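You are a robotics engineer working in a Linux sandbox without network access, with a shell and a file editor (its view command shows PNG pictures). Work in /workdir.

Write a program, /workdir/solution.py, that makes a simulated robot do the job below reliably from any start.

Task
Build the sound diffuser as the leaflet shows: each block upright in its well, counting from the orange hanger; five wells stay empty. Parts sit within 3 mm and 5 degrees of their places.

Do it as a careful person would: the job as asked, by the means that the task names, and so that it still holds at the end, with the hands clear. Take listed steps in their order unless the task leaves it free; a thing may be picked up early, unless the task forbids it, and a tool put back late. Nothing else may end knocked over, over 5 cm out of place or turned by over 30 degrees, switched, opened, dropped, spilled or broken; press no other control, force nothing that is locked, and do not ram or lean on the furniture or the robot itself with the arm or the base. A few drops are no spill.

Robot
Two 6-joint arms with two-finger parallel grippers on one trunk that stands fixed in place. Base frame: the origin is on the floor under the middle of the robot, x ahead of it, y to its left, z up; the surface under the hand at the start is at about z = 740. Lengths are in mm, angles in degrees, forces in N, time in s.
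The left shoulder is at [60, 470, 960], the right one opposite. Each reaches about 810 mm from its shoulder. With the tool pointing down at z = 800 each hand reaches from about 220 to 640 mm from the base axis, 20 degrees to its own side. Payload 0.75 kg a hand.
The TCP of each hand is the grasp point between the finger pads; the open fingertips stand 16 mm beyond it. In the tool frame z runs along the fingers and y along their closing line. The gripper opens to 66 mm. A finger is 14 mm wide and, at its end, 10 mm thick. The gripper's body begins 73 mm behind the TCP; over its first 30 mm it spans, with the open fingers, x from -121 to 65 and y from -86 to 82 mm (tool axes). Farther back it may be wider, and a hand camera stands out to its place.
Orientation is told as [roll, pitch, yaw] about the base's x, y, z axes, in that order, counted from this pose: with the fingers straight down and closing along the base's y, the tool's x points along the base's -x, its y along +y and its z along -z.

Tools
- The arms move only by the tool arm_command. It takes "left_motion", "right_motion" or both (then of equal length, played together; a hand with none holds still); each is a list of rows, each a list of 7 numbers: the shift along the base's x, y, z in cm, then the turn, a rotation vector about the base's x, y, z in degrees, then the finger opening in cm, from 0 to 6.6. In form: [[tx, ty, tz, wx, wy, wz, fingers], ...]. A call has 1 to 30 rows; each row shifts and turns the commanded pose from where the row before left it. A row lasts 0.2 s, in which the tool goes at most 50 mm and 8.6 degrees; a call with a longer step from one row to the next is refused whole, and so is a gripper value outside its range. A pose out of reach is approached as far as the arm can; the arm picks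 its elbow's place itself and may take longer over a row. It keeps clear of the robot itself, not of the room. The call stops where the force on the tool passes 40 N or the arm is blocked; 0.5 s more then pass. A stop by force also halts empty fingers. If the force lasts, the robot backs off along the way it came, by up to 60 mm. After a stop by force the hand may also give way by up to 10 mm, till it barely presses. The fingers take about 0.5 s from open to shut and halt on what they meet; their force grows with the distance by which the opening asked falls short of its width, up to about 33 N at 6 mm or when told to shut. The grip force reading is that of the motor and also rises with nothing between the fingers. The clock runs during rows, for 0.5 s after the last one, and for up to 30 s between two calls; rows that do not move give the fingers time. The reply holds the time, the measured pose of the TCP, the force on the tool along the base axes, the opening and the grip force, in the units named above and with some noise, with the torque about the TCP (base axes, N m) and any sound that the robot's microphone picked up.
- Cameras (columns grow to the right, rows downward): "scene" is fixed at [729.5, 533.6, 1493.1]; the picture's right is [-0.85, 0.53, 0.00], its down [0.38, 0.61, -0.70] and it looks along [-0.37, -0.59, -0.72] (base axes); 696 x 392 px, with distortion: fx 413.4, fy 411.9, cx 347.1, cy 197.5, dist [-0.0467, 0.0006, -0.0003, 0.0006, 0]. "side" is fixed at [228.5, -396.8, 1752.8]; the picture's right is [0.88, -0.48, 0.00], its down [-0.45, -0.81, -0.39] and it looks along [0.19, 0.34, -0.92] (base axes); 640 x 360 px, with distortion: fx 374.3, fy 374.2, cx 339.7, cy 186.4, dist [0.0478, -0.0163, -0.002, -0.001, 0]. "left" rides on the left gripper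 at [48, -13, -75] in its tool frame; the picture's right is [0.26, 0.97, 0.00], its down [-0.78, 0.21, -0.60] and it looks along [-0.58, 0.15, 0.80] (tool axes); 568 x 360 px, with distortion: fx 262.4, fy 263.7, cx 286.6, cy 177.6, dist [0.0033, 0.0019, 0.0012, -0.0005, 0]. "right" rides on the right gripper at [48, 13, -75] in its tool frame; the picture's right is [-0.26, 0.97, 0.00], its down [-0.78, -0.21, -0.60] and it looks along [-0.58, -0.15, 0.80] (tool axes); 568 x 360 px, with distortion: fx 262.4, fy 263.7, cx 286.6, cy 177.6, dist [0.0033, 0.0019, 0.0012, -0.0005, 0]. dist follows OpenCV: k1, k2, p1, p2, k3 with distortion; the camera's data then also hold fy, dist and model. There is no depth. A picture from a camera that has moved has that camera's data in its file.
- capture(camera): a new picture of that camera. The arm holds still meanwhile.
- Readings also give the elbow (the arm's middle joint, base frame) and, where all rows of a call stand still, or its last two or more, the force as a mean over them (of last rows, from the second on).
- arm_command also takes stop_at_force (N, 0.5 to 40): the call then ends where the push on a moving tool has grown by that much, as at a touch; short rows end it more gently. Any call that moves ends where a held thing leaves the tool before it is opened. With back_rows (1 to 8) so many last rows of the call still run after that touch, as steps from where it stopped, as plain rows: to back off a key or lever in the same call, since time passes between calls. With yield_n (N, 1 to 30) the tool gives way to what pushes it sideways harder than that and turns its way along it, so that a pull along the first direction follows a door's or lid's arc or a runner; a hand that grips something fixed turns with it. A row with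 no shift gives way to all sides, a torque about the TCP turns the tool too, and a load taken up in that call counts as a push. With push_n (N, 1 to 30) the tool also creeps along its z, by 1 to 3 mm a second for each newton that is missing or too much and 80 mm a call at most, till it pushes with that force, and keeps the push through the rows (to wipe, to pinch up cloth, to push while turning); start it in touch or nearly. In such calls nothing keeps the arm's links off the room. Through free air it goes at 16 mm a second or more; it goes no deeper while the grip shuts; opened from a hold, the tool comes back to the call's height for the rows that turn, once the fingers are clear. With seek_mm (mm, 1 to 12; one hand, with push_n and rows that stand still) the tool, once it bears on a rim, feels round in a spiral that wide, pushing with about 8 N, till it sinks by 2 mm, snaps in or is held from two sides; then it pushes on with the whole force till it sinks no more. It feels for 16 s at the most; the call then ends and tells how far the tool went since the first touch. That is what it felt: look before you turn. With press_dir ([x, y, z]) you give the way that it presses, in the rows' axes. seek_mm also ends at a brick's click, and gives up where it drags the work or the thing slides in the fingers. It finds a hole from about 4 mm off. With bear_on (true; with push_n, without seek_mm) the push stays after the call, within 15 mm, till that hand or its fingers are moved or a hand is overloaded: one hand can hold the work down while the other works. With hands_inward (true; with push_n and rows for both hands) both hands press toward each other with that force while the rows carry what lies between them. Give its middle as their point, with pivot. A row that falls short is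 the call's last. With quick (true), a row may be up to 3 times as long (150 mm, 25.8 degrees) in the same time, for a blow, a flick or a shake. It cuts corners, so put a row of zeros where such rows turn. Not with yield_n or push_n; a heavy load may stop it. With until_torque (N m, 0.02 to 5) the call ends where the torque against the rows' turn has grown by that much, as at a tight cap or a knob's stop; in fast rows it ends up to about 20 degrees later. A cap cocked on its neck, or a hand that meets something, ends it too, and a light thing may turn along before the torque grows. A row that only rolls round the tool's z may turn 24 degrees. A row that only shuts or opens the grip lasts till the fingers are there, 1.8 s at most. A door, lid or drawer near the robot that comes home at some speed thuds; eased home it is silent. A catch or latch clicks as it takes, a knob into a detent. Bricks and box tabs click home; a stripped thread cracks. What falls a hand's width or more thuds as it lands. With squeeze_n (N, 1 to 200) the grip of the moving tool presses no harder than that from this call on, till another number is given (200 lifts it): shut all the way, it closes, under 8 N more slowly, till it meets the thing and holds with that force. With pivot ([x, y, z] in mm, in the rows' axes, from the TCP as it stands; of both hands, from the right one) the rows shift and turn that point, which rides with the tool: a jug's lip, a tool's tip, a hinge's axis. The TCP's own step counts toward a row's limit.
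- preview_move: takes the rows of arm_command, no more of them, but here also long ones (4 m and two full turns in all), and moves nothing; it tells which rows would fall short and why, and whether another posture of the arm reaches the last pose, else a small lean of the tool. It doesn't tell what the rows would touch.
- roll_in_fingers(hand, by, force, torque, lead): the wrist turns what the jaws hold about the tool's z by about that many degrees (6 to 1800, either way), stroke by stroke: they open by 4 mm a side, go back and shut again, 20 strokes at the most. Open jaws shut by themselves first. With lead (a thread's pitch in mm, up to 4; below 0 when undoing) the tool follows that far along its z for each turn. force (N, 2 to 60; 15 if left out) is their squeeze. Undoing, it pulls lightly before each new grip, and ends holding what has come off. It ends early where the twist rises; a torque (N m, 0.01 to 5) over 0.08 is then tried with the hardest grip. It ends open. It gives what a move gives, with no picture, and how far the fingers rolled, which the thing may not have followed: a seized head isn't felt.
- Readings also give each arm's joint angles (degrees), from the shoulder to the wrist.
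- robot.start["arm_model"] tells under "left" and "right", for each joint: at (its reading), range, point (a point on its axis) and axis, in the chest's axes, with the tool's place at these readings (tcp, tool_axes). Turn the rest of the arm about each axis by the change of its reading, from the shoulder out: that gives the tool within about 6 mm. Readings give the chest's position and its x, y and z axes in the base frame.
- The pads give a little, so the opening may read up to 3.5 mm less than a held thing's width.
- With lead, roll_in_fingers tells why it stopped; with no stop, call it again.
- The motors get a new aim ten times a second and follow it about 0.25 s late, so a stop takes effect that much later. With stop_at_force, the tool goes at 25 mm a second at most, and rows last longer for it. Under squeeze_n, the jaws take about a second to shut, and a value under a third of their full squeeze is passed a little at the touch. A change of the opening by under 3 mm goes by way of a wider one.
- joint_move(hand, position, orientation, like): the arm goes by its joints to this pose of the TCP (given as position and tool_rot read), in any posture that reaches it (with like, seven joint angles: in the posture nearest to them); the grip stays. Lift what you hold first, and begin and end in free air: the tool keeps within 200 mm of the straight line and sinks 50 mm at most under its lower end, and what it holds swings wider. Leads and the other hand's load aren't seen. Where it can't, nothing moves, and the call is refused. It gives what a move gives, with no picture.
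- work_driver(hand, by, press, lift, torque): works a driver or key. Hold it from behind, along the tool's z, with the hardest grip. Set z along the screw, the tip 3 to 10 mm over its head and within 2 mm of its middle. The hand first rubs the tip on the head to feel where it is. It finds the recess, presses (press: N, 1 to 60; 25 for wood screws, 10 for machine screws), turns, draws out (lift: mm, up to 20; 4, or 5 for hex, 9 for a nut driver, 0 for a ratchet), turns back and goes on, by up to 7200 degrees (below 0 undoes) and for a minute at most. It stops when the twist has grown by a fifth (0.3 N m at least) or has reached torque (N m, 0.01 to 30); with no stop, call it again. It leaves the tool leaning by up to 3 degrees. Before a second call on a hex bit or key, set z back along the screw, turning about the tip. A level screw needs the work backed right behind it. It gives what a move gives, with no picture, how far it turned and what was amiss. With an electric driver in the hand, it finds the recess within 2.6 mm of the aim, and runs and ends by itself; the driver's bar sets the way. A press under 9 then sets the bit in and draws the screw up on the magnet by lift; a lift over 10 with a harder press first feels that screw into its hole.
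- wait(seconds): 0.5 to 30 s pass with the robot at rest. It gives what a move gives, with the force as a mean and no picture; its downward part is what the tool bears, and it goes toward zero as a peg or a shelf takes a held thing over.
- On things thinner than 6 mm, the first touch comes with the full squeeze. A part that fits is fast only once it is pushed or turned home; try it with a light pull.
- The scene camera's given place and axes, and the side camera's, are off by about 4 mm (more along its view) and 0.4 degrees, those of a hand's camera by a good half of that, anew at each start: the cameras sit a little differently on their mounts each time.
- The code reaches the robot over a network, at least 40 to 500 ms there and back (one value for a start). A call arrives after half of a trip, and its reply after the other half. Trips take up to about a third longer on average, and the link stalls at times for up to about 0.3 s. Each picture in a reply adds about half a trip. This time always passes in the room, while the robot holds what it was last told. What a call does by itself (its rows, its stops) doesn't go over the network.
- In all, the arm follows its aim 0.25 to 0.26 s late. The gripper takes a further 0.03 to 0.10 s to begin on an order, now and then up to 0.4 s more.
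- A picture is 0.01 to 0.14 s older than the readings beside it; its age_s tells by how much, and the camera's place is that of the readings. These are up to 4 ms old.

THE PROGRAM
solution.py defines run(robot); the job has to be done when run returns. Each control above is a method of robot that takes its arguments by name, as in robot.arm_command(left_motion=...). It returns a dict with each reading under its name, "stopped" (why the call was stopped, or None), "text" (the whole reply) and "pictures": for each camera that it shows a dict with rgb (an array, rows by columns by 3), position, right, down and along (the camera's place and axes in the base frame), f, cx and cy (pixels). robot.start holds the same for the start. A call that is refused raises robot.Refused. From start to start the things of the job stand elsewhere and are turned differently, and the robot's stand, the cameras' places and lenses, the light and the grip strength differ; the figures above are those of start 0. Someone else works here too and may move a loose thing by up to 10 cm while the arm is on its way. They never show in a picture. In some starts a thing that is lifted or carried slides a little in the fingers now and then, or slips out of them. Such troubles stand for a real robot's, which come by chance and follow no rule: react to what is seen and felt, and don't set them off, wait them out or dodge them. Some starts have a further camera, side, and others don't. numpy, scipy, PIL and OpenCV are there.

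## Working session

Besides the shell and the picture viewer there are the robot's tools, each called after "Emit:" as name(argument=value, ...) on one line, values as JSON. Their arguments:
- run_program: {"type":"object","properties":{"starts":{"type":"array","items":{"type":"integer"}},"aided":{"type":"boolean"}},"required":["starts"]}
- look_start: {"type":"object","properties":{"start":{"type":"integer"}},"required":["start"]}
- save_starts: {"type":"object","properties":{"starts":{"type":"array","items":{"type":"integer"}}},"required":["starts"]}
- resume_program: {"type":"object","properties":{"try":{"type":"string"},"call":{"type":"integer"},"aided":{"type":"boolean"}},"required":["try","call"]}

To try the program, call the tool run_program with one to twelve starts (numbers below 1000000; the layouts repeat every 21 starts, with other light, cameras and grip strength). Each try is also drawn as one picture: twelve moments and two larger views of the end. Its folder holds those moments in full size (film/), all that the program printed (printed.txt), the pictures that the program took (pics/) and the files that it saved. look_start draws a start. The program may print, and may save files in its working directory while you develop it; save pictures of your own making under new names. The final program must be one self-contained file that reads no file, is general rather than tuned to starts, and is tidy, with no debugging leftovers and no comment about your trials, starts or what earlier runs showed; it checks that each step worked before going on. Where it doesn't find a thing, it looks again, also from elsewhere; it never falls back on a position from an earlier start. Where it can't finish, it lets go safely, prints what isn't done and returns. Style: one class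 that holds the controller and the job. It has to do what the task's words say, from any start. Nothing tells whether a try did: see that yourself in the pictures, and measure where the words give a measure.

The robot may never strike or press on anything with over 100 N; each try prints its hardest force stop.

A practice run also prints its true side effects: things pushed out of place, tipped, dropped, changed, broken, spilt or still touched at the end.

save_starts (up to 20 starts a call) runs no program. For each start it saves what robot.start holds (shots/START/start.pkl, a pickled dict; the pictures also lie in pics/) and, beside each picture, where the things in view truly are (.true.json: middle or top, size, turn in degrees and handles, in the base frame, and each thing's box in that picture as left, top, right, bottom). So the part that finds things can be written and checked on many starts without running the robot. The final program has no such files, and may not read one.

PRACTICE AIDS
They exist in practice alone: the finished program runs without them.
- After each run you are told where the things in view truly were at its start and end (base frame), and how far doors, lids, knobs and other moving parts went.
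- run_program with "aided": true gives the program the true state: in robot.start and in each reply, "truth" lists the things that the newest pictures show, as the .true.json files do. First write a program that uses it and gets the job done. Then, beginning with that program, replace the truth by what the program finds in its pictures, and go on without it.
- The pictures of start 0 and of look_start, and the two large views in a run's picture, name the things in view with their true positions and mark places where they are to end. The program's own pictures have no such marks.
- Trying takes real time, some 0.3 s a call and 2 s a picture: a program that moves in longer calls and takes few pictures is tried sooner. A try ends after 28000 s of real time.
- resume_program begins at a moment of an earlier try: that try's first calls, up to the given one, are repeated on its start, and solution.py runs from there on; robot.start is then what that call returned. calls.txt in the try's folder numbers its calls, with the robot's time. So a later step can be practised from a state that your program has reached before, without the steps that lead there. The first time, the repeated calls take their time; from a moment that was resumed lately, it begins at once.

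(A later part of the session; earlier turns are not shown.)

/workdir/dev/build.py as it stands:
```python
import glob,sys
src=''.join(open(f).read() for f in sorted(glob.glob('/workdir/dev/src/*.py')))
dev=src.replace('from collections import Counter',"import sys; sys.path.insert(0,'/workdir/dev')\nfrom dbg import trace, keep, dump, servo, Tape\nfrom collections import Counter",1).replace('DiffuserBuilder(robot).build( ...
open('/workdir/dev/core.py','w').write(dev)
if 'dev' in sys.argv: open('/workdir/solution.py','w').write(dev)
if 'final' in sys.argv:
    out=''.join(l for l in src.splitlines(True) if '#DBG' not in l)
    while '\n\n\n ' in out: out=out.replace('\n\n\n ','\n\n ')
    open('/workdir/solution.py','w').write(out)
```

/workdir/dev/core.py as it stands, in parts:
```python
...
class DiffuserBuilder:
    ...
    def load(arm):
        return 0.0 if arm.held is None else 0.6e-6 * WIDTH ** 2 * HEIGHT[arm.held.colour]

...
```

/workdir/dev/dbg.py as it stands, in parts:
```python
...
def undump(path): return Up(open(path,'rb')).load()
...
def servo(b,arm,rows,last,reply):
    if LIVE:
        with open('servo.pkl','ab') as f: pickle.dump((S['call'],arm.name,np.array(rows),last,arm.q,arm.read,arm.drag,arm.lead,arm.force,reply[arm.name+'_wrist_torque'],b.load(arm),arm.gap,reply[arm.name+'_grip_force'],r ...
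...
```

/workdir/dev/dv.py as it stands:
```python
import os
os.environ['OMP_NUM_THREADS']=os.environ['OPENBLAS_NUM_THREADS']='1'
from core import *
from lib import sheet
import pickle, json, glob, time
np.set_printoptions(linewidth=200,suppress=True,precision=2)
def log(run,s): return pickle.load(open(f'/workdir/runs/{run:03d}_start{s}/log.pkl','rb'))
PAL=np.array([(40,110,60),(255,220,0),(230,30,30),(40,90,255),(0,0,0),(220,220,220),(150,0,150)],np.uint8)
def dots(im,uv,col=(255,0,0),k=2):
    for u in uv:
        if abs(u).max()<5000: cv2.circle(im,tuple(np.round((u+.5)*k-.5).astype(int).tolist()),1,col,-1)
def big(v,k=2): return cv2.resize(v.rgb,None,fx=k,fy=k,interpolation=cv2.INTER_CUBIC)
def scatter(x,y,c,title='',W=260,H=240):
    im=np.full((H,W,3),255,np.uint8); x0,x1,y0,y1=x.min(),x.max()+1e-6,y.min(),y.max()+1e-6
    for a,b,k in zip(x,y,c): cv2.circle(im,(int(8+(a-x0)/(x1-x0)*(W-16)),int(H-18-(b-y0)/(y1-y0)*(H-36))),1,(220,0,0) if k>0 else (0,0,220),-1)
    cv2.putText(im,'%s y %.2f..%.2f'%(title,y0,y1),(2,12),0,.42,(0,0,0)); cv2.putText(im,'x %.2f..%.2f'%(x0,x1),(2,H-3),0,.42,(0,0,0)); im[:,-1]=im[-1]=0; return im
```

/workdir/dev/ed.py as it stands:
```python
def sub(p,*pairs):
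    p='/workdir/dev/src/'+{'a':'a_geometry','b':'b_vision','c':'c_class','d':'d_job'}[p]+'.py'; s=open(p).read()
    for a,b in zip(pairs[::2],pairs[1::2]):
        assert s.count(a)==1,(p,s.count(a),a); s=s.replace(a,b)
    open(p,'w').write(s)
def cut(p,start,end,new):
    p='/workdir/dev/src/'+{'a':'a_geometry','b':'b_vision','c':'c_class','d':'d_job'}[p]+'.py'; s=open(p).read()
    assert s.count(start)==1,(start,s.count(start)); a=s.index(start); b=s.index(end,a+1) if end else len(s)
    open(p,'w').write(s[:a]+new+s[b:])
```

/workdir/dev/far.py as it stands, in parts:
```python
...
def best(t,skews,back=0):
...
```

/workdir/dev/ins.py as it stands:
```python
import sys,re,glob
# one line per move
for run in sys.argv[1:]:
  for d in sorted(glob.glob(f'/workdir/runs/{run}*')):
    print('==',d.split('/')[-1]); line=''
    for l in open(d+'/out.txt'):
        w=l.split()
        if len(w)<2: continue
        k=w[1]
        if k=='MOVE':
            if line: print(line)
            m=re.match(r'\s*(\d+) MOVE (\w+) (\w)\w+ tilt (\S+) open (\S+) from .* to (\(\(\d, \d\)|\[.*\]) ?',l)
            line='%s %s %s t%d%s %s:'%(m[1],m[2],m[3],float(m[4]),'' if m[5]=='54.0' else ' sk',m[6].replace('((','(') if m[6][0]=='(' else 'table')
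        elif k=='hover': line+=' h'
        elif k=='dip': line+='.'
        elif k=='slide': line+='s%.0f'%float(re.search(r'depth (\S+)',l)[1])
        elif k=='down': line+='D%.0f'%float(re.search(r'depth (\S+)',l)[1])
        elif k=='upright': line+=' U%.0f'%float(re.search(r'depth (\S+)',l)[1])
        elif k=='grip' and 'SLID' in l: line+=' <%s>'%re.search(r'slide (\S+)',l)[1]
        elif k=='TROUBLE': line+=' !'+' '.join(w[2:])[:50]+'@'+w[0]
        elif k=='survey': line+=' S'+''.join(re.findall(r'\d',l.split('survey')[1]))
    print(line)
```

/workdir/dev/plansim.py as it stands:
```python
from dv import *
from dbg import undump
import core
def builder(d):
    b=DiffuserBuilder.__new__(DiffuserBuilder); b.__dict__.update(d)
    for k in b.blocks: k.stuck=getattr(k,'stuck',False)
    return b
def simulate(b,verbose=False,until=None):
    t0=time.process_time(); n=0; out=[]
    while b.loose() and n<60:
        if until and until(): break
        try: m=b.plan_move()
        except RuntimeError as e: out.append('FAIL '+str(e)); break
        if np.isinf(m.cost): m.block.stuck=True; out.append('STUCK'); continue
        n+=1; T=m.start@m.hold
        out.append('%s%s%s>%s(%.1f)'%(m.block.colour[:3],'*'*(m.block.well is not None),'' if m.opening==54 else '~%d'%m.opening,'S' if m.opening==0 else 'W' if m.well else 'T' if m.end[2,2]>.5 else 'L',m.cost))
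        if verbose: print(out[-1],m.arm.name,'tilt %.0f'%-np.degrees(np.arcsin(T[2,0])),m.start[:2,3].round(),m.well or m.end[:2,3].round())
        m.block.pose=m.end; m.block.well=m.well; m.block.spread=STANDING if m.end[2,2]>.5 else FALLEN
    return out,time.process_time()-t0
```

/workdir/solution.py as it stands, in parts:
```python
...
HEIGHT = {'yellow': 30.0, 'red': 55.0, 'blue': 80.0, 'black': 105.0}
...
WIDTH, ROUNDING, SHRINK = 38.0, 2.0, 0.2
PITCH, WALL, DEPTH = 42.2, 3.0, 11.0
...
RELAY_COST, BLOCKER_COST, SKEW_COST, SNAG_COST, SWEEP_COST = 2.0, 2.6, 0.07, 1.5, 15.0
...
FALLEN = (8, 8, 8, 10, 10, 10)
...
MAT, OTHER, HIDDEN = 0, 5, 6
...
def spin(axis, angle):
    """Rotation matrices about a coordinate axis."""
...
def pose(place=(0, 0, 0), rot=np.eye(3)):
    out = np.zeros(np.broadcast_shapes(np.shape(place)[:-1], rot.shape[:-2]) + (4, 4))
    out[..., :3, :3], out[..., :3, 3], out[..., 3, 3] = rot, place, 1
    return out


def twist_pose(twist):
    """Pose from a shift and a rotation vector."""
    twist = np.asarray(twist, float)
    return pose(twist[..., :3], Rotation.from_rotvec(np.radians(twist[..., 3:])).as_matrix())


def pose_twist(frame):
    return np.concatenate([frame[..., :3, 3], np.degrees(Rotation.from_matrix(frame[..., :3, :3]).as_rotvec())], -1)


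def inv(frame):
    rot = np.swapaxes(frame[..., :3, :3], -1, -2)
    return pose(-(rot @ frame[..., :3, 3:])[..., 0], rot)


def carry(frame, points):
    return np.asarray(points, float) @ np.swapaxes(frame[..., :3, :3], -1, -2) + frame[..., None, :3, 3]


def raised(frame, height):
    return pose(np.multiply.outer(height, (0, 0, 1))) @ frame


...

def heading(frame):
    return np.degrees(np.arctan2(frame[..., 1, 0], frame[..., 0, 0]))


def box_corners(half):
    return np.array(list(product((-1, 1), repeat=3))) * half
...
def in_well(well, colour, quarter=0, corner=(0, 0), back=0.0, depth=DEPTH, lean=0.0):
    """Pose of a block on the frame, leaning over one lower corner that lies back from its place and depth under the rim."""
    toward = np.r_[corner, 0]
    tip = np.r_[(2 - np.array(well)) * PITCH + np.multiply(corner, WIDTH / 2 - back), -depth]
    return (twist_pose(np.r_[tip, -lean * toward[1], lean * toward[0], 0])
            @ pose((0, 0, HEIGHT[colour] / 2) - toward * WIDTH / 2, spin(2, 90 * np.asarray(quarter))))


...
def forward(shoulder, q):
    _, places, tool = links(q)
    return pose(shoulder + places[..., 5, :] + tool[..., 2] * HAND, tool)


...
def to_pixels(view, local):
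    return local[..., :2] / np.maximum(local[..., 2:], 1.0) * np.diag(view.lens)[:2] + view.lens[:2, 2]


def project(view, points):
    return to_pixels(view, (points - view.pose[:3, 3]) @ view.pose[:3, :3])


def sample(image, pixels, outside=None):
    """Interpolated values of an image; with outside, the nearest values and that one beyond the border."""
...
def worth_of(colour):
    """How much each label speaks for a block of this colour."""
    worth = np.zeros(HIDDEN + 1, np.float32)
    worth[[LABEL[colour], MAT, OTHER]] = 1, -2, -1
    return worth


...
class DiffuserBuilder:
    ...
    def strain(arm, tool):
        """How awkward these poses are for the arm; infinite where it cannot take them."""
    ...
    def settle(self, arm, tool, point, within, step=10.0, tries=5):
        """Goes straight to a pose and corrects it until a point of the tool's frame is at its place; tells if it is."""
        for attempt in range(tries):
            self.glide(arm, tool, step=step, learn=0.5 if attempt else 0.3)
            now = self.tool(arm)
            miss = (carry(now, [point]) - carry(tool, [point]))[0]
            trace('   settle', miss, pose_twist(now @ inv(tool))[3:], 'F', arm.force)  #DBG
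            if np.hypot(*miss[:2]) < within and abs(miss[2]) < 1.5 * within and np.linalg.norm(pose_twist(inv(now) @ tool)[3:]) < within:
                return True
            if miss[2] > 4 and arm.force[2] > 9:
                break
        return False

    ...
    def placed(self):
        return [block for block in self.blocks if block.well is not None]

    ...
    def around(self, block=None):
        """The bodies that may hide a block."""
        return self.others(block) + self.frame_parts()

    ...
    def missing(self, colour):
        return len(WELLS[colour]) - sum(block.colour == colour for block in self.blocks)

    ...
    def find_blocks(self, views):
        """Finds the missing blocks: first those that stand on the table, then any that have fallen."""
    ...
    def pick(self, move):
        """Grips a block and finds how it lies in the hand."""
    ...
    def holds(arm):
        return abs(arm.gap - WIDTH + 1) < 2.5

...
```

```bash
cd /workdir/dev; python ins.py 028 | cut -c1-170; cat > dr.py <<'E'
from dv import *
import pickle,glob,sys,re
for d in sorted(glob.glob(f'../runs/{sys.argv[1]}*')):
    R=[]; f=open(d+'/servo.pkl','rb')
    try:
        while 1: R.append(pickle.load(f))
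    except EOFError: pass
    by={r[0]:i for i,r in enumerate(R)}
    for l in open(d+'/out.txt'):
        if 'TESTDROP' in l or ('TEXT' in l and 'left the tool' in l):
            c=int(l.split()[0]); i=by[c]; r=R[i]; prev=[p for p in R[:i] if p[1]==r[1]][-1]
            print(d[8:],c,'test' if 'TESTDROP' in l else 'REAL',r[1],'from',prev[5][:3,3].round(),'at',r[5][:3,3].round(),'z axis',r[5][:3,2].round(2),'to',r[3][:3,3].round(),len(r[2]),'thud' in l)
E
python dr.py 028; python dr.py 02[123]
```

```text
== 028_start12
 S5555
94 blue r t5 table: !the right arm fell short: test drop@103 S5555
163 black r t0 table:
181 black r t65 table:
201 yellow r t20 (0, 4): <5.4> h..s9 U11
227 yellow l t25 (2, 3): h.s7 U9
252 yellow l t5 (3, 2): h.s6D8 U8
275 yellow l t30 (1, 0): h h..s8 U10
306 yellow l t15 (4, 1): h..s3D8 U9
331 red l t40 (0, 2): !the left arm fell short: test drop@342 S5555
401 red r t65 table: <2.1>
421 red r t50 (0, 2): h.s12 U10
447 red r t10 (3, 3): h.s9 U10
471 red r t25 (1, 4): h..s8 U10
495 red r t5 table:
512 red l t10 (2, 1): h...s7 U9
542 red r t0 table: !the right arm fell short: test drop@553 S5555
612 black r t0 table:
630 red r t35 (4, 0): h.s8 U10
653 blue l t30 (1, 2): h..s12 U12
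679 blue l t57 sk table: !the left arm fell short: stopped in row 9 (left ha@688 S5555
747 blue l t55 sk table: <2.4> <2.0>
768 blue l t20 (0, 0): <2.3> h h.s6D9 U11
804 blue r t15 (2, 4): !the right arm fell short: test drop@816 S5545 S5545 S5545
943 blue r t10 (2, 4): h.s6D10 U11
967 blue l t47 (3, 1): <6.2> <2.6> h.s9 U12
994 black r t45 (0, 3): h..s10 U9
1021 black r t5 (3, 4): <2.4> h..s7D11 U10
1046 black r t45 (1, 1): h..s11 U5 h..s12 U4 h..s12 U9
1099 black r t5 table:
1115 black l t10 (2, 0): h.s4D7 U11
1143 black r t40 (4, 2): h.s6D9 U10 S5545 S5545 S5545 S5545 S5545 S5545 S5545 S5545 S5545
== 028_start16
 S5555
94 black r t0 table:
110 yellow r t10 table:
129 yellow r t30 (0, 4): h.s1D3D4 h.s6D10 U9
163 yellow l t40 (2, 3): !the left arm fell short: test drop@175 S5555
234 yellow l t88 sk table: S5555
277 yellow l t0 table:
295 yellow l t80 table:
314 yellow r t60 table:
335 yellow r t20 (2, 3): h.s4D4D4D6 U9
365 blue l t10 table: !the left arm fell short: test drop@377 S5545 S5545 S5545
505 yellow l t10 (1, 0): h.s13 U12
527 yellow l t10 (3, 2): h....s6D10 U12
559 blue r t15 table:
579 yellow l t50 sk (4, 1): <4.4> h..s8 U9
605 red l t47 (0, 2): h.s12 U9
630 red r t10 (3, 3): !something on the table has been moved@635 S5545 S5545 S5545
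762 red r t10 (3, 3): !the right arm fell short: test drop@773 S5445 S5445 S5445
902 red r t10 (3, 3): h h.s9 U10
936 red r t30 (1, 4): h.s10 U12
959 red r t40 (2, 1): h..s11 U8
983 blue l t35 (1, 2): h.s12 U12
1008 blue l t25 (0, 0): h h..s4D10 U8
1042 blue r t15 (2, 4): h..s7 U11
1067 blue l t10 (3, 1): !the left arm fell short: test drop@1080 S5445 S5445 S5445
1207 blue l t60 table: <5.2>
1223 blue r t30 (3, 1): <2.8> h.s6D9 U10
1251 black r t45 (0, 3): <3.0> <2.3> h..s10 U8
1277 black r t10 (3, 4): h.s4D8 U11
1304 black r t0 table:
1321 black l t30 (1, 1): h....s5D6 U2 h..s5D5D6 U2 h...s4 <3.0> <2.0> h....s9 U11
1395 black r t5 table:
1413 black l t10 (2, 0): h..s6D8 U11
1441 black r t60 (4, 2): <3.2> h..s8 U8 S5445 S5445 S5445 S5445 S5445 S5445 S5445 S5445 S5445
== 028_start3
 S5555
94 yellow l t20 (1, 0): h.s6D9 U9
118 yellow r t15 (0, 4): !the right arm fell short: test drop@132 S4555 S4555 S4555
261 yellow l t15 table:
277 yellow r t15 (0, 4): h.s6D11 U10
303 yellow l t15 (3, 2): h..s6D11 U10
331 blue l t25 table:
351 yellow l t45 sk table:
368 yellow r t45 (2, 3): !the right arm fell short: test drop@381 S4555 S4555 S4555
508 yellow r t40 (2, 3): <2.1> h..s3D4D11 U9
539 red r t35 (0, 2): h...s8 U8
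564 red r t5 (3, 3): h..s6D8 U11
589 red r t30 (2, 1): h..s12 U11
615 red r t40 (1, 4): h.s5D9 U10
640 red r t50 sk table: !the right arm fell short: test drop@651 S4555 S4555 S4555
779 blue l t0 table:
797 red l t50 table:
814 red l t10 (4, 0): h.s5D8 U9
838 blue l t35 (0, 0): h.s8 U11
861 blue r t30 (1, 2): h.s7 U12
886 blue l t15 (3, 1): h.s9 U11
912 blue l t5 table:
931 blue r t5 (2, 4): !the right arm fell short: test drop@942 S4555 S4555 S4555
1069 blue r t5 (2, 4): h.s6D8 U10
1093 blue l t45 (4, 3): h..s5D8 U9
1122 black r t0 (3, 4): h.s4D10 U9
1149 black l t40 (1, 1): h.s6D12 U12
1175 black r t35 (0, 3): h.s7 U9
1199 black r t52 (2, 0): <3.3> h..s12 U12
1227 black r t35 (4, 2): h h..s5D9 U8 S4555 S4555 S4555 S4555 S4555 S4555 S4555 S4555 S4555
== 028_start8
 S5555
94 black r t5 table: !the right arm fell short: stopped in row 10 (right@102 S5555
161 black r t70 table:
181 yellow r t30 (0, 4): !the right arm fell short: test drop@190 S5555
249 yellow r t30 (0, 4): h.s11 U10
273 yellow l t30 (2, 3): <2.0> h.s3D6D9 U8
300 yellow l t10 (1, 0): h..s11 U10
325 yellow l t5 (3, 2): !the left arm fell short: test drop@335 S5555
394 yellow l t10 (3, 2): h.s6D6D7 U8
417 yellow l t0 (4, 1): <5.6> h..s3D7 U9
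444 red l t45 (0, 2): h.s9 U7
469 red r t10 (3, 3): h.s7D8 U10
494 red r t25 (1, 4): h.s7D12 U11
517 red r t40 (2, 1): <5.6> h....s11 U12
547 red r t35 (4, 0): h..s2D3D10 U9
576 blue l t35 (1, 2): !the left arm fell short: test drop@588 S5555
647 red l t25 table: <2.0>
663 blue l t57 table: <2.3>
683 red l t15 (2, 1): h.s7D8 U10
708 blue l t35 (1, 2): h.s12 U13
730 blue l t25 (0, 0): h..s7 U10
756 blue r t40 (2, 4): !the right arm fell short: test drop@768 S4555 S4555 S4555
897 blue l t57 table:
913 blue l t45 (2, 4): h..s3D7 U6
938 blue l t10 (3, 1): h.s10 U12
960 blue r t40 (4, 3): h.s5D9 U10
986 black r t45 (0, 3): <2.7> <2.5> h..s9 U9
1016 black r t10 (3, 4): h...s6D10 U10
1044 black l t30 (1, 1): h.s5D9 U12
1069 black l t35 (2, 0): h.s6D10 U8
1092 black r t20 (4, 2): h.s5D8 U11
028_start12 103 test right from [302.  39. 950.] at [ 440. -174.  954.] z axis [ 0.04  0.06 -1.  ] to [ 469. -362.  965.] 23 True
028_start12 342 test left from [304. -60. 935.] at [361.  33. 951.] z axis [ 0.02 -0.41 -0.91] to [402. 153. 962.] 27 True
028_start12 553 test right from [ 451. -132.  788.] at [ 452. -131.  879.] z axis [-0.    0.03 -1.  ] to [ 457. -129.  952.] 10 False
028_start12 688 REAL left from [678.  94. 808.] at [682.  92. 924.] z axis [ 0.84 -0.03 -0.54] to [682.  94. 989.] 10 False
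028_start12 816 test right from [ 334. -204.  955.] at [ 370. -148.  959.] z axis [ 0.07  0.02 -1.  ] to [ 393. -118.  971.] 8 True
028_start16 175 test left from [558. 176. 915.] at [484. 175. 928.] z axis [ 0.35  0.1  -0.93] to [412. 157. 952.] 11 True
028_start16 377 test left from [578. 257. 947.] at [401. 251. 954.] z axis [-0.05 -0.06 -1.  ] to [325. 258. 959.] 12 True
028_start16 773 test right from [ 311. -278.  932.] at [ 370. -182.  936.] z axis [-0.01 -0.08 -1.  ] to [ 409. -116.  945.] 10 True
028_start16 1080 test left from [344. 325. 823.] at [344. 324. 914.] z axis [ 0.17  0.14 -0.98] to [348. 323. 975.] 10 False
028_start3 132 test right from [320. -30. 921.] at [343. -64. 927.] z axis [-0.28 -0.01 -0.96] to [ 409. -168.  950.] 30 True
028_start3 381 test right from [449. 121. 770.] at [447. 121. 859.] z axis [ 0.47  0.47 -0.74] to [451. 125. 945.] 10 False
028_start3 651 test right from [ 676. -100.  923.] at [552.  65. 942.] z axis [ 0.47  0.55 -0.69] to [419. 162. 973.] 19 True
028_start3 942 test right from [326. -28. 824.] at [328. -29. 919.] z axis [-0.09  0.13 -0.99] to [329. -28. 988.] 10 False
028_start8 102 REAL right from [ 493. -204.  836.] at [ 495. -202.  968.] z axis [ 0.09  0.02 -1.  ] to [ 495. -200. 1000.] 10 False
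028_start8 190 test right from [ 524. -130.  771.] at [ 525. -130.  863.] z axis [ 0.38  0.31 -0.87] to [ 529. -125.  938.] 10 False
028_start8 335 test left from [489. 222. 914.] at [437. 180. 923.] z axis [ 0.07  0.11 -0.99] to [406. 156. 947.] 7 True
028_start8 588 test left from [573. 213. 961.] at [463. 179. 965.] z axis [ 0.27  0.12 -0.96] to [395. 169. 973.] 10 False
028_start8 768 test right from [350. 172. 944.] at [398.  11. 965.] z axis [ 0.19  0.24 -0.95] to [ 394. -127.  974.] 17 False
021_start23 270 REAL left from [632.  36. 770.] at [635.  34. 901.] z axis [ 0.42 -0.67 -0.61] to [636.  30. 947.] 10 False
022_start29 543 REAL right from [647. -86. 812.] at [648. -86. 927.] z axis [ 0.42  0.55 -0.72] to [647. -81. 988.] 10 False
022_start29 613 REAL right from [639. -98. 815.] at [642. -99. 929.] z axis [ 0.39  0.51 -0.77] to [ 645. -100.  974.] 10 False
022_start37 262 REAL left from [635. 103. 761.] at [636. 105. 895.] z axis [ 0.3  -0.57 -0.76] to [640. 101. 931.] 10 False
022_start38 644 REAL right from [ 468. -349.  842.] at [ 468. -346.  973.] z axis [ 0.22  0.2  -0.95] to [ 471. -347. 1001.] 10 False
022_start54 103 REAL right from [303.  37. 810.] at [303.  41. 930.] z axis [ 0.04  0.12 -0.99] to [301.  43. 962.] 10 TrueTraceback (most recent call last):
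  File "/workdir/dev/dr.py", line 4, in <module>
    R=[]; f=open(d+'/servo.pkl','rb')
            ~~~~^^^^^^^^^^^^^^^^^^^^^
FileNotFoundError: [Errno 2] No such file or directory: '../runs/023_start42/servo.pkl'
```

```bash
cd /workdir/dev; echo '{}' > drops.json; rm -rf src_ctx9; cp -r src src_ctx9; python build.py final; cd ..; wc -l solution.py; grep -nE "DBG|trace|dump|keep\(|servo|open\(|import" solution.py; awk '{ if (length($0)>130) print NR": "length($0) }' solution.py; cat > /tmp/un.py <<'E'
import ast,collections
t=ast.parse(open('/workdir/solution.py').read())
loads=collections.Counter(n.id for n in ast.walk(t) if isinstance(n,ast.Name) and isinstance(n.ctx,ast.Load))
attrs=collections.Counter(n.attr for n in ast.walk(t) if isinstance(n,ast.Attribute) and isinstance(n.ctx,ast.Load))
for n in t.body:
    if isinstance(n,ast.Assign):
        for m in ast.walk(n.targets[0]):
            if isinstance(m,ast.Name) and not loads[m.id]: print('unused const',m.id)
    if isinstance(n,ast.FunctionDef) and not loads[n.name]: print('unused fn',n.name)
    if isinstance(n,ast.ClassDef):
        for m in n.body:
            if isinstance(m,ast.FunctionDef) and not attrs[m.name]: print('unused method',m.name)
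for f in ast.walk(t):
    if isinstance(f,ast.FunctionDef):
        L={n.id for n in ast.walk(f) if isinstance(n,ast.Name) and isinstance(n.ctx,ast.Load)}
        S={n.id for n in ast.walk(f) if isinstance(n,ast.Name) and isinstance(n.ctx,ast.Store)}|{a.arg for a in f.args.args}
        if S-L-{'_'}: print(f.name,'unused',S-L-{'_'})
st={n.attr for n in ast.walk(t) if isinstance(n,ast.Attribute) and isinstance(n.ctx,ast.Store)}|{k.arg for n in ast.walk(t) if isinstance(n,ast.Call) and getattr(n.func,'id','')=='Record' for k in n.keywords}
print('attrs never read',[a for a in st if a and not attrs[a]])
import builtins
defined={n.id for n in ast.walk(t) if isinstance(n,ast.Name) and isinstance(n.ctx,ast.Store)}|{n.name for n in ast.walk(t) if isinstance(n,(ast.FunctionDef,ast.ClassDef))}|{a.arg for n in ast.walk(t) if isinstance(n,(ast.FunctionDef,ast.Lambda)) for a in n.args.args+([n.args.vararg] if n.args.vararg else [])}|{(a.asname or a.name) for n in ast.walk(t) if isinstance(n,(ast.Import,ast.ImportFrom)) for a in n.names}|set(dir(builtins))
print('undefined',set(loads)-defined)
E
python /tmp/un.py
```

```text
1591 solution.py
6:from collections import Counter
7:from functools import partial
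8:from itertools import product
9:from types import SimpleNamespace as Record
11:import cv2
12:import numpy as np
13:from scipy.ndimage import gaussian_filter1d
14:from scipy.optimize import least_squares
15:from scipy.spatial.transform import Rotation
508: 136
615: 133
629: 131
637: 137
639: 136
682: 132
779: 137
1078: 139
1133: 133
1176: 136
1189: 133
1217: 132
1274: 131
1300: 133
1436: 133
1458: 132
unused fn heading
unused method __init__
unused fn run
attrs never read []
undefined {'trouble'}
```

View /workdir/runs/028_start8/film.png

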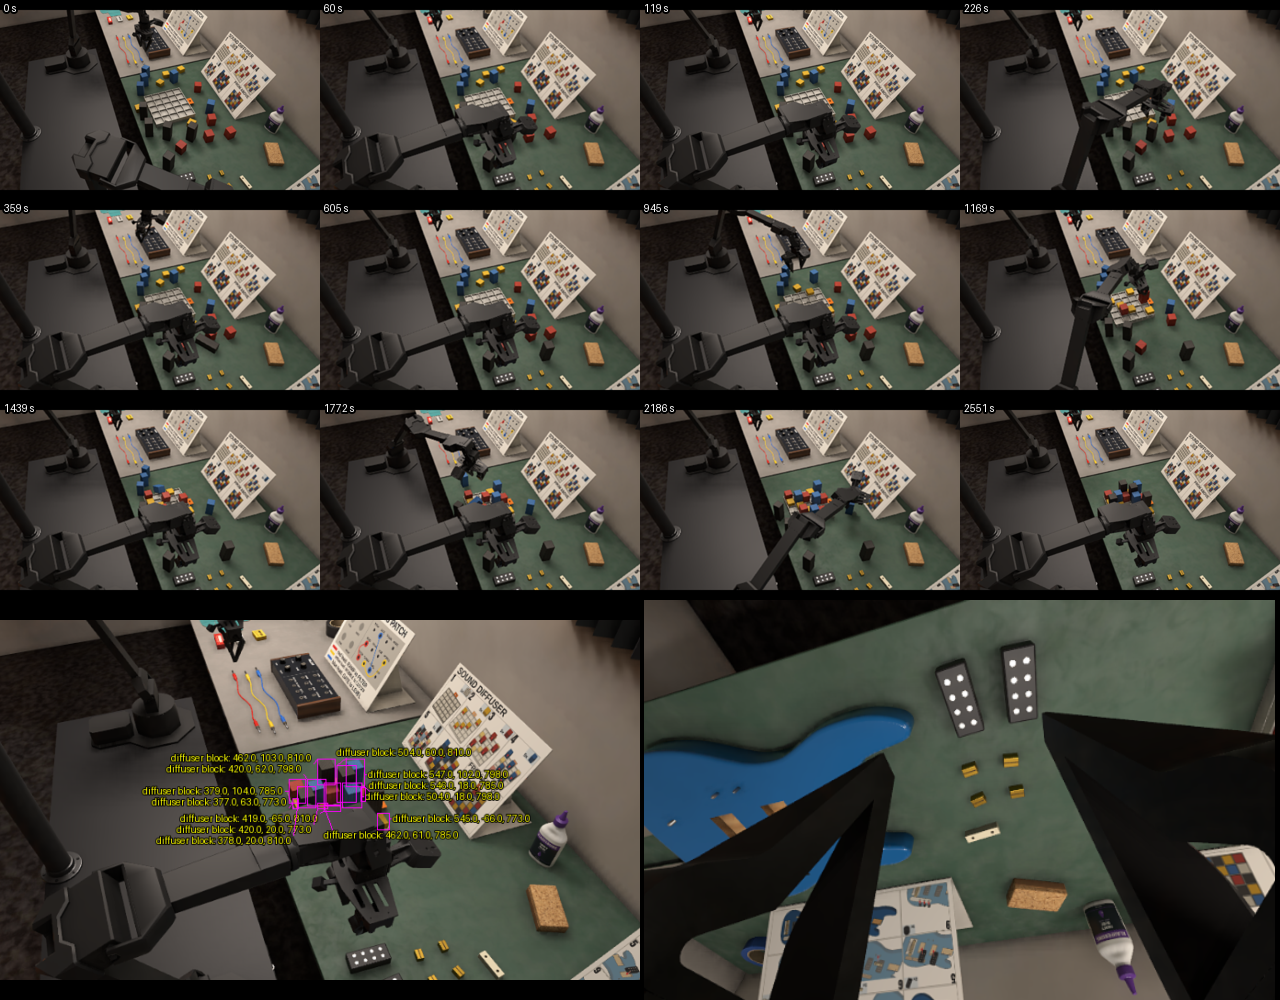

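```bash
cd /workdir; for n in 508 615 629 637 639 682 779 1078 1133 1176 1189 1217 1274 1300 1436 1458; do sed -n ${n}p solution.py; done
```

```text
        scores = [sample(cv2.GaussianBlur(image, (0, 0), blur), to_pixels(view, carry(local, points))).sum(1) for image, points in cues]
    return sum((worth_of(colour)[sample(view.labels, project(view, points), HIDDEN)].sum(1) for view in views), np.zeros(len(poses)))
    tries = twist_pose([(*(centre + (x, y, 0)), 0, 0, yaw) for x, y, yaw in product(*[np.arange(-8, 9, 2)] * 2, range(0, 90, 10))])
    best = pose(place + np.outer(~lying, (0, 0, HEIGHT[colour] - WIDTH)) / 2, spin(2, rng.uniform(0, 180, 3000)) @ spin(1, 90.0 * lying))
        tries = (best[:, None] @ twist_pose(scale * rng.normal(size=(len(best) * count, 6))).reshape(-1, count, 4, 4)).reshape(-1, 4, 4)
        arm.q = arm.q + np.linalg.solve(steps.T @ steps + np.eye(6), steps.T @ pose_twist(inv(forward(arm.shoulder, arm.q)) @ read))
            if np.hypot(*miss[:2]) < within and abs(miss[2]) < 1.5 * within and np.linalg.norm(pose_twist(inv(now) @ tool)[3:]) < within:
        self.accept(views, [find_standing(views, colour, place, self.around()) for colour, height in HEIGHT.items() if self.missing(colour)
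        costs = np.stack([np.maximum(self.strain(arm, tools), self.strain(arm, raised(tools, 90))) for arm in self.arms.values()], 1)
                costs[:, index, hand] += 0.5 * self.strain(arm, tools) + brushed + SNAG_COST * self.snags[well, arm.name, tuple(corner)]
            fixed = [Record(colour=colour, well=other, pose=self.frame @ in_well(other, colour)) for other in wells if other != well]
        return Record(block=pick.block, start=pick.poses[way][hold], opening=pick.openings[way], arm=list(self.arms.values())[hand],
        Where it cannot be stood up, it is carried as it lies, or else swept; where the frame's blocks bar all that, some come out.
        yaw, tilt, behind, depth = np.array(list(product(range(-90, 91, 15), (0, 30, 42, 52, 60, 68), range(10, 50, 6), (12, 22)))).T
        beside = max((HEIGHT[other.colour] - DEPTH for other in self.placed() if abs(np.subtract(other.well, move.well)).max() == 1),
        return self.frame @ in_well(move.well, move.block.colour, move.quarter, move.corner, back, depth, lean) @ inv(move.arm.grip)
```

```bash
cd /workdir/dev; cat > e1.py <<'E'
from ed import *
sub('a','''def heading(frame):
    return np.degrees(np.arctan2(frame[..., 1, 0], frame[..., 0, 0]))


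''','''heading = lambda frame: np.degrees(np.arctan2(frame[..., 1, 0], frame[..., 0, 0]))  #DBG
''')
sub('b','''        scores = [sample(cv2.GaussianBlur(image, (0, 0), blur), to_pixels(view, carry(local, points))).sum(1) for image, points in cues]
''','''        scores = [sample(cv2.GaussianBlur(image, (0, 0), blur), to_pixels(view, carry(local, points))).sum(1)
                  for image, points in cues]
''','''    return sum((worth_of(colour)[sample(view.labels, project(view, points), HIDDEN)].sum(1) for view in views), np.zeros(len(poses)))
''','''    scores = (worth_of(colour)[sample(view.labels, project(view, points), HIDDEN)].sum(1) for view in views)
    return sum(scores, np.zeros(len(poses)))
''','''    tries = twist_pose([(*(centre + (x, y, 0)), 0, 0, yaw) for x, y, yaw in product(*[np.arange(-8, 9, 2)] * 2, range(0, 90, 10))])
''','''    shifts = range(-8, 9, 2)
    tries = twist_pose([(*(centre + (x, y, 0)), 0, 0, yaw) for x, y, yaw in product(shifts, shifts, range(0, 90, 10))])
''','''    best = pose(place + np.outer(~lying, (0, 0, HEIGHT[colour] - WIDTH)) / 2, spin(2, rng.uniform(0, 180, 3000)) @ spin(1, 90.0 * lying))
''','''    best = pose(place + np.outer(~lying, (0, 0, HEIGHT[colour] - WIDTH)) / 2,
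                spin(2, rng.uniform(0, 180, 3000)) @ spin(1, 90.0 * lying))
''','''        tries = (best[:, None] @ twist_pose(scale * rng.normal(size=(len(best) * count, 6))).reshape(-1, count, 4, 4)).reshape(-1, 4, 4)
''','''        tries = np.repeat(best, count, 0) @ twist_pose(scale * rng.normal(size=(len(best) * count, 6)))
''')
sub('c','''        arm.q = arm.q + np.linalg.solve(steps.T @ steps + np.eye(6), steps.T @ pose_twist(inv(forward(arm.shoulder, arm.q)) @ read))
''','''        miss = pose_twist(inv(forward(arm.shoulder, arm.q)) @ read)
        arm.q = arm.q + np.linalg.solve(steps.T @ steps + np.eye(6), steps.T @ miss)
''','''            miss = (carry(now, [point]) - carry(tool, [point]))[0]
''','''            miss, turn = (carry(now, [point]) - carry(tool, [point]))[0], pose_twist(inv(now) @ tool)[3:]
''','''np.linalg.norm(pose_twist(inv(now) @ tool)[3:]) < within''','''np.linalg.norm(turn) < within''',
'''self.around()) for colour, height in HEIGHT.items() if self.missing(colour)
''','''self.around())
                            for colour, height in HEIGHT.items() if self.missing(colour)
''')
sub('d','''        costs = np.stack([np.maximum(self.strain(arm, tools), self.strain(arm, raised(tools, 90))) for arm in self.arms.values()], 1)
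''','''        costs = np.stack([np.maximum(self.strain(arm, tools), self.strain(arm, raised(tools, 90)))
                          for arm in self.arms.values()], 1)
''','''                costs[:, index, hand] += 0.5 * self.strain(arm, tools) + brushed + SNAG_COST * self.snags[well, arm.name, tuple(corner)]
''','''                snagged = SNAG_COST * self.snags[well, arm.name, tuple(corner)]
                costs[:, index, hand] += 0.5 * self.strain(arm, tools) + brushed + snagged
''','''in_well(other, colour)) for other in wells if other != well]
''','''in_well(other, colour))
                     for other in wells if other != well]
''','''        return Record(block=pick.block, start=pick.poses[way][hold], opening=pick.openings[way], arm=list(self.arms.values())[hand],
                      hold=pick.holds[hold], grip=(hand, hold), cost=(pick.costs + onward).min(), movable=pick.movable, well=None)
''','''        return Record(block=pick.block, start=pick.poses[way][hold], opening=pick.openings[way], hold=pick.holds[hold],
                      arm=list(self.arms.values())[hand], grip=(hand, hold), cost=(pick.costs + onward).min(),
                      movable=pick.movable, well=None)
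''','''        Where it cannot be stood up, it is carried as it lies, or else swept; where the frame's blocks bar all that, some come out.
''','''        Where it cannot be stood up, it is carried as it lies, or else swept.
        Where the blocks in the frame bar all that, some of them come out first.
''','''        yaw, tilt, behind, depth = np.array(list(product(range(-90, 91, 15), (0, 30, 42, 52, 60, 68), range(10, 50, 6), (12, 22)))).T
''','''        choices = product(range(-90, 91, 15), (0, 30, 42, 52, 60, 68), range(10, 50, 6), (12, 22))
        yaw, tilt, behind, depth = np.array(list(choices)).T
''','''        beside = max((HEIGHT[other.colour] - DEPTH for other in self.placed() if abs(np.subtract(other.well, move.well)).max() == 1),
                     default=10)
''','''        neighbours = [other for other in self.placed() if abs(np.subtract(other.well, move.well)).max() == 1]
        beside = max((HEIGHT[other.colour] - DEPTH for other in neighbours), default=10)
''','''        return self.frame @ in_well(move.well, move.block.colour, move.quarter, move.corner, back, depth, lean) @ inv(move.arm.grip)
''','''        held = in_well(move.well, move.block.colour, move.quarter, move.corner, back, depth, lean)
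        return self.frame @ held @ inv(move.arm.grip)
''')
E
python e1.py; python build.py final; cd ..; awk '{ if (length($0)>130) print NR": "length($0) }' solution.py; python /tmp/un.py; grep -n -B3 -A3 "def box_corners" solution.py; cd dev; timeout 200 python - <<'E'
from plansim import *
import dbg,glob; dbg.S['quiet']=True
f=sorted(glob.glob('../runs/028_start8/survey_*.pkl'))[1]
d,V=undump(f); b=builder(d); old=b.blocks; b.blocks=b.placed(); b.find_blocks(V); print(len(b.blocks),[k.pose[:3,3].round() for k in b.blocks if k.spread==FALLEN])
print(simulate(b))
E
```

```text
unused method __init__
unused fn run
attrs never read []
undefined {'trouble'}
178-    return holds, 9 * np.exp(-depth / 6) + abs(holds[:, 2, 3]) / 60
179-
180-
181:def box_corners(half):
182-    return np.array(list(product((-1, 1), repeat=3))) * half
183-
184-
20 [array([ 541., -263.,  758.])]
(['bla>T(1.1)', 'yel>W(0.7)', 'yel>W(0.6)', 'yel>W(0.3)', 'yel>W(0.5)', 'yel>W(0.5)', 'red>W(0.8)', 'red>W(0.2)', 'red>W(0.3)', 'red>W(0.6)', 'red>W(0.8)', 'blu>W(0.4)', 'blu>W(0.3)', 'blu>W(0.9)', 'blu>W(0.1)', 'blu>T(2.8)', 'blu>W(0.2)', 'bla>W(0.8)', 'bla>W(0.3)', 'bla>W(0.4)', 'bla>W(0.2)', 'bla>W(0.4)'], 45.090465797)
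```

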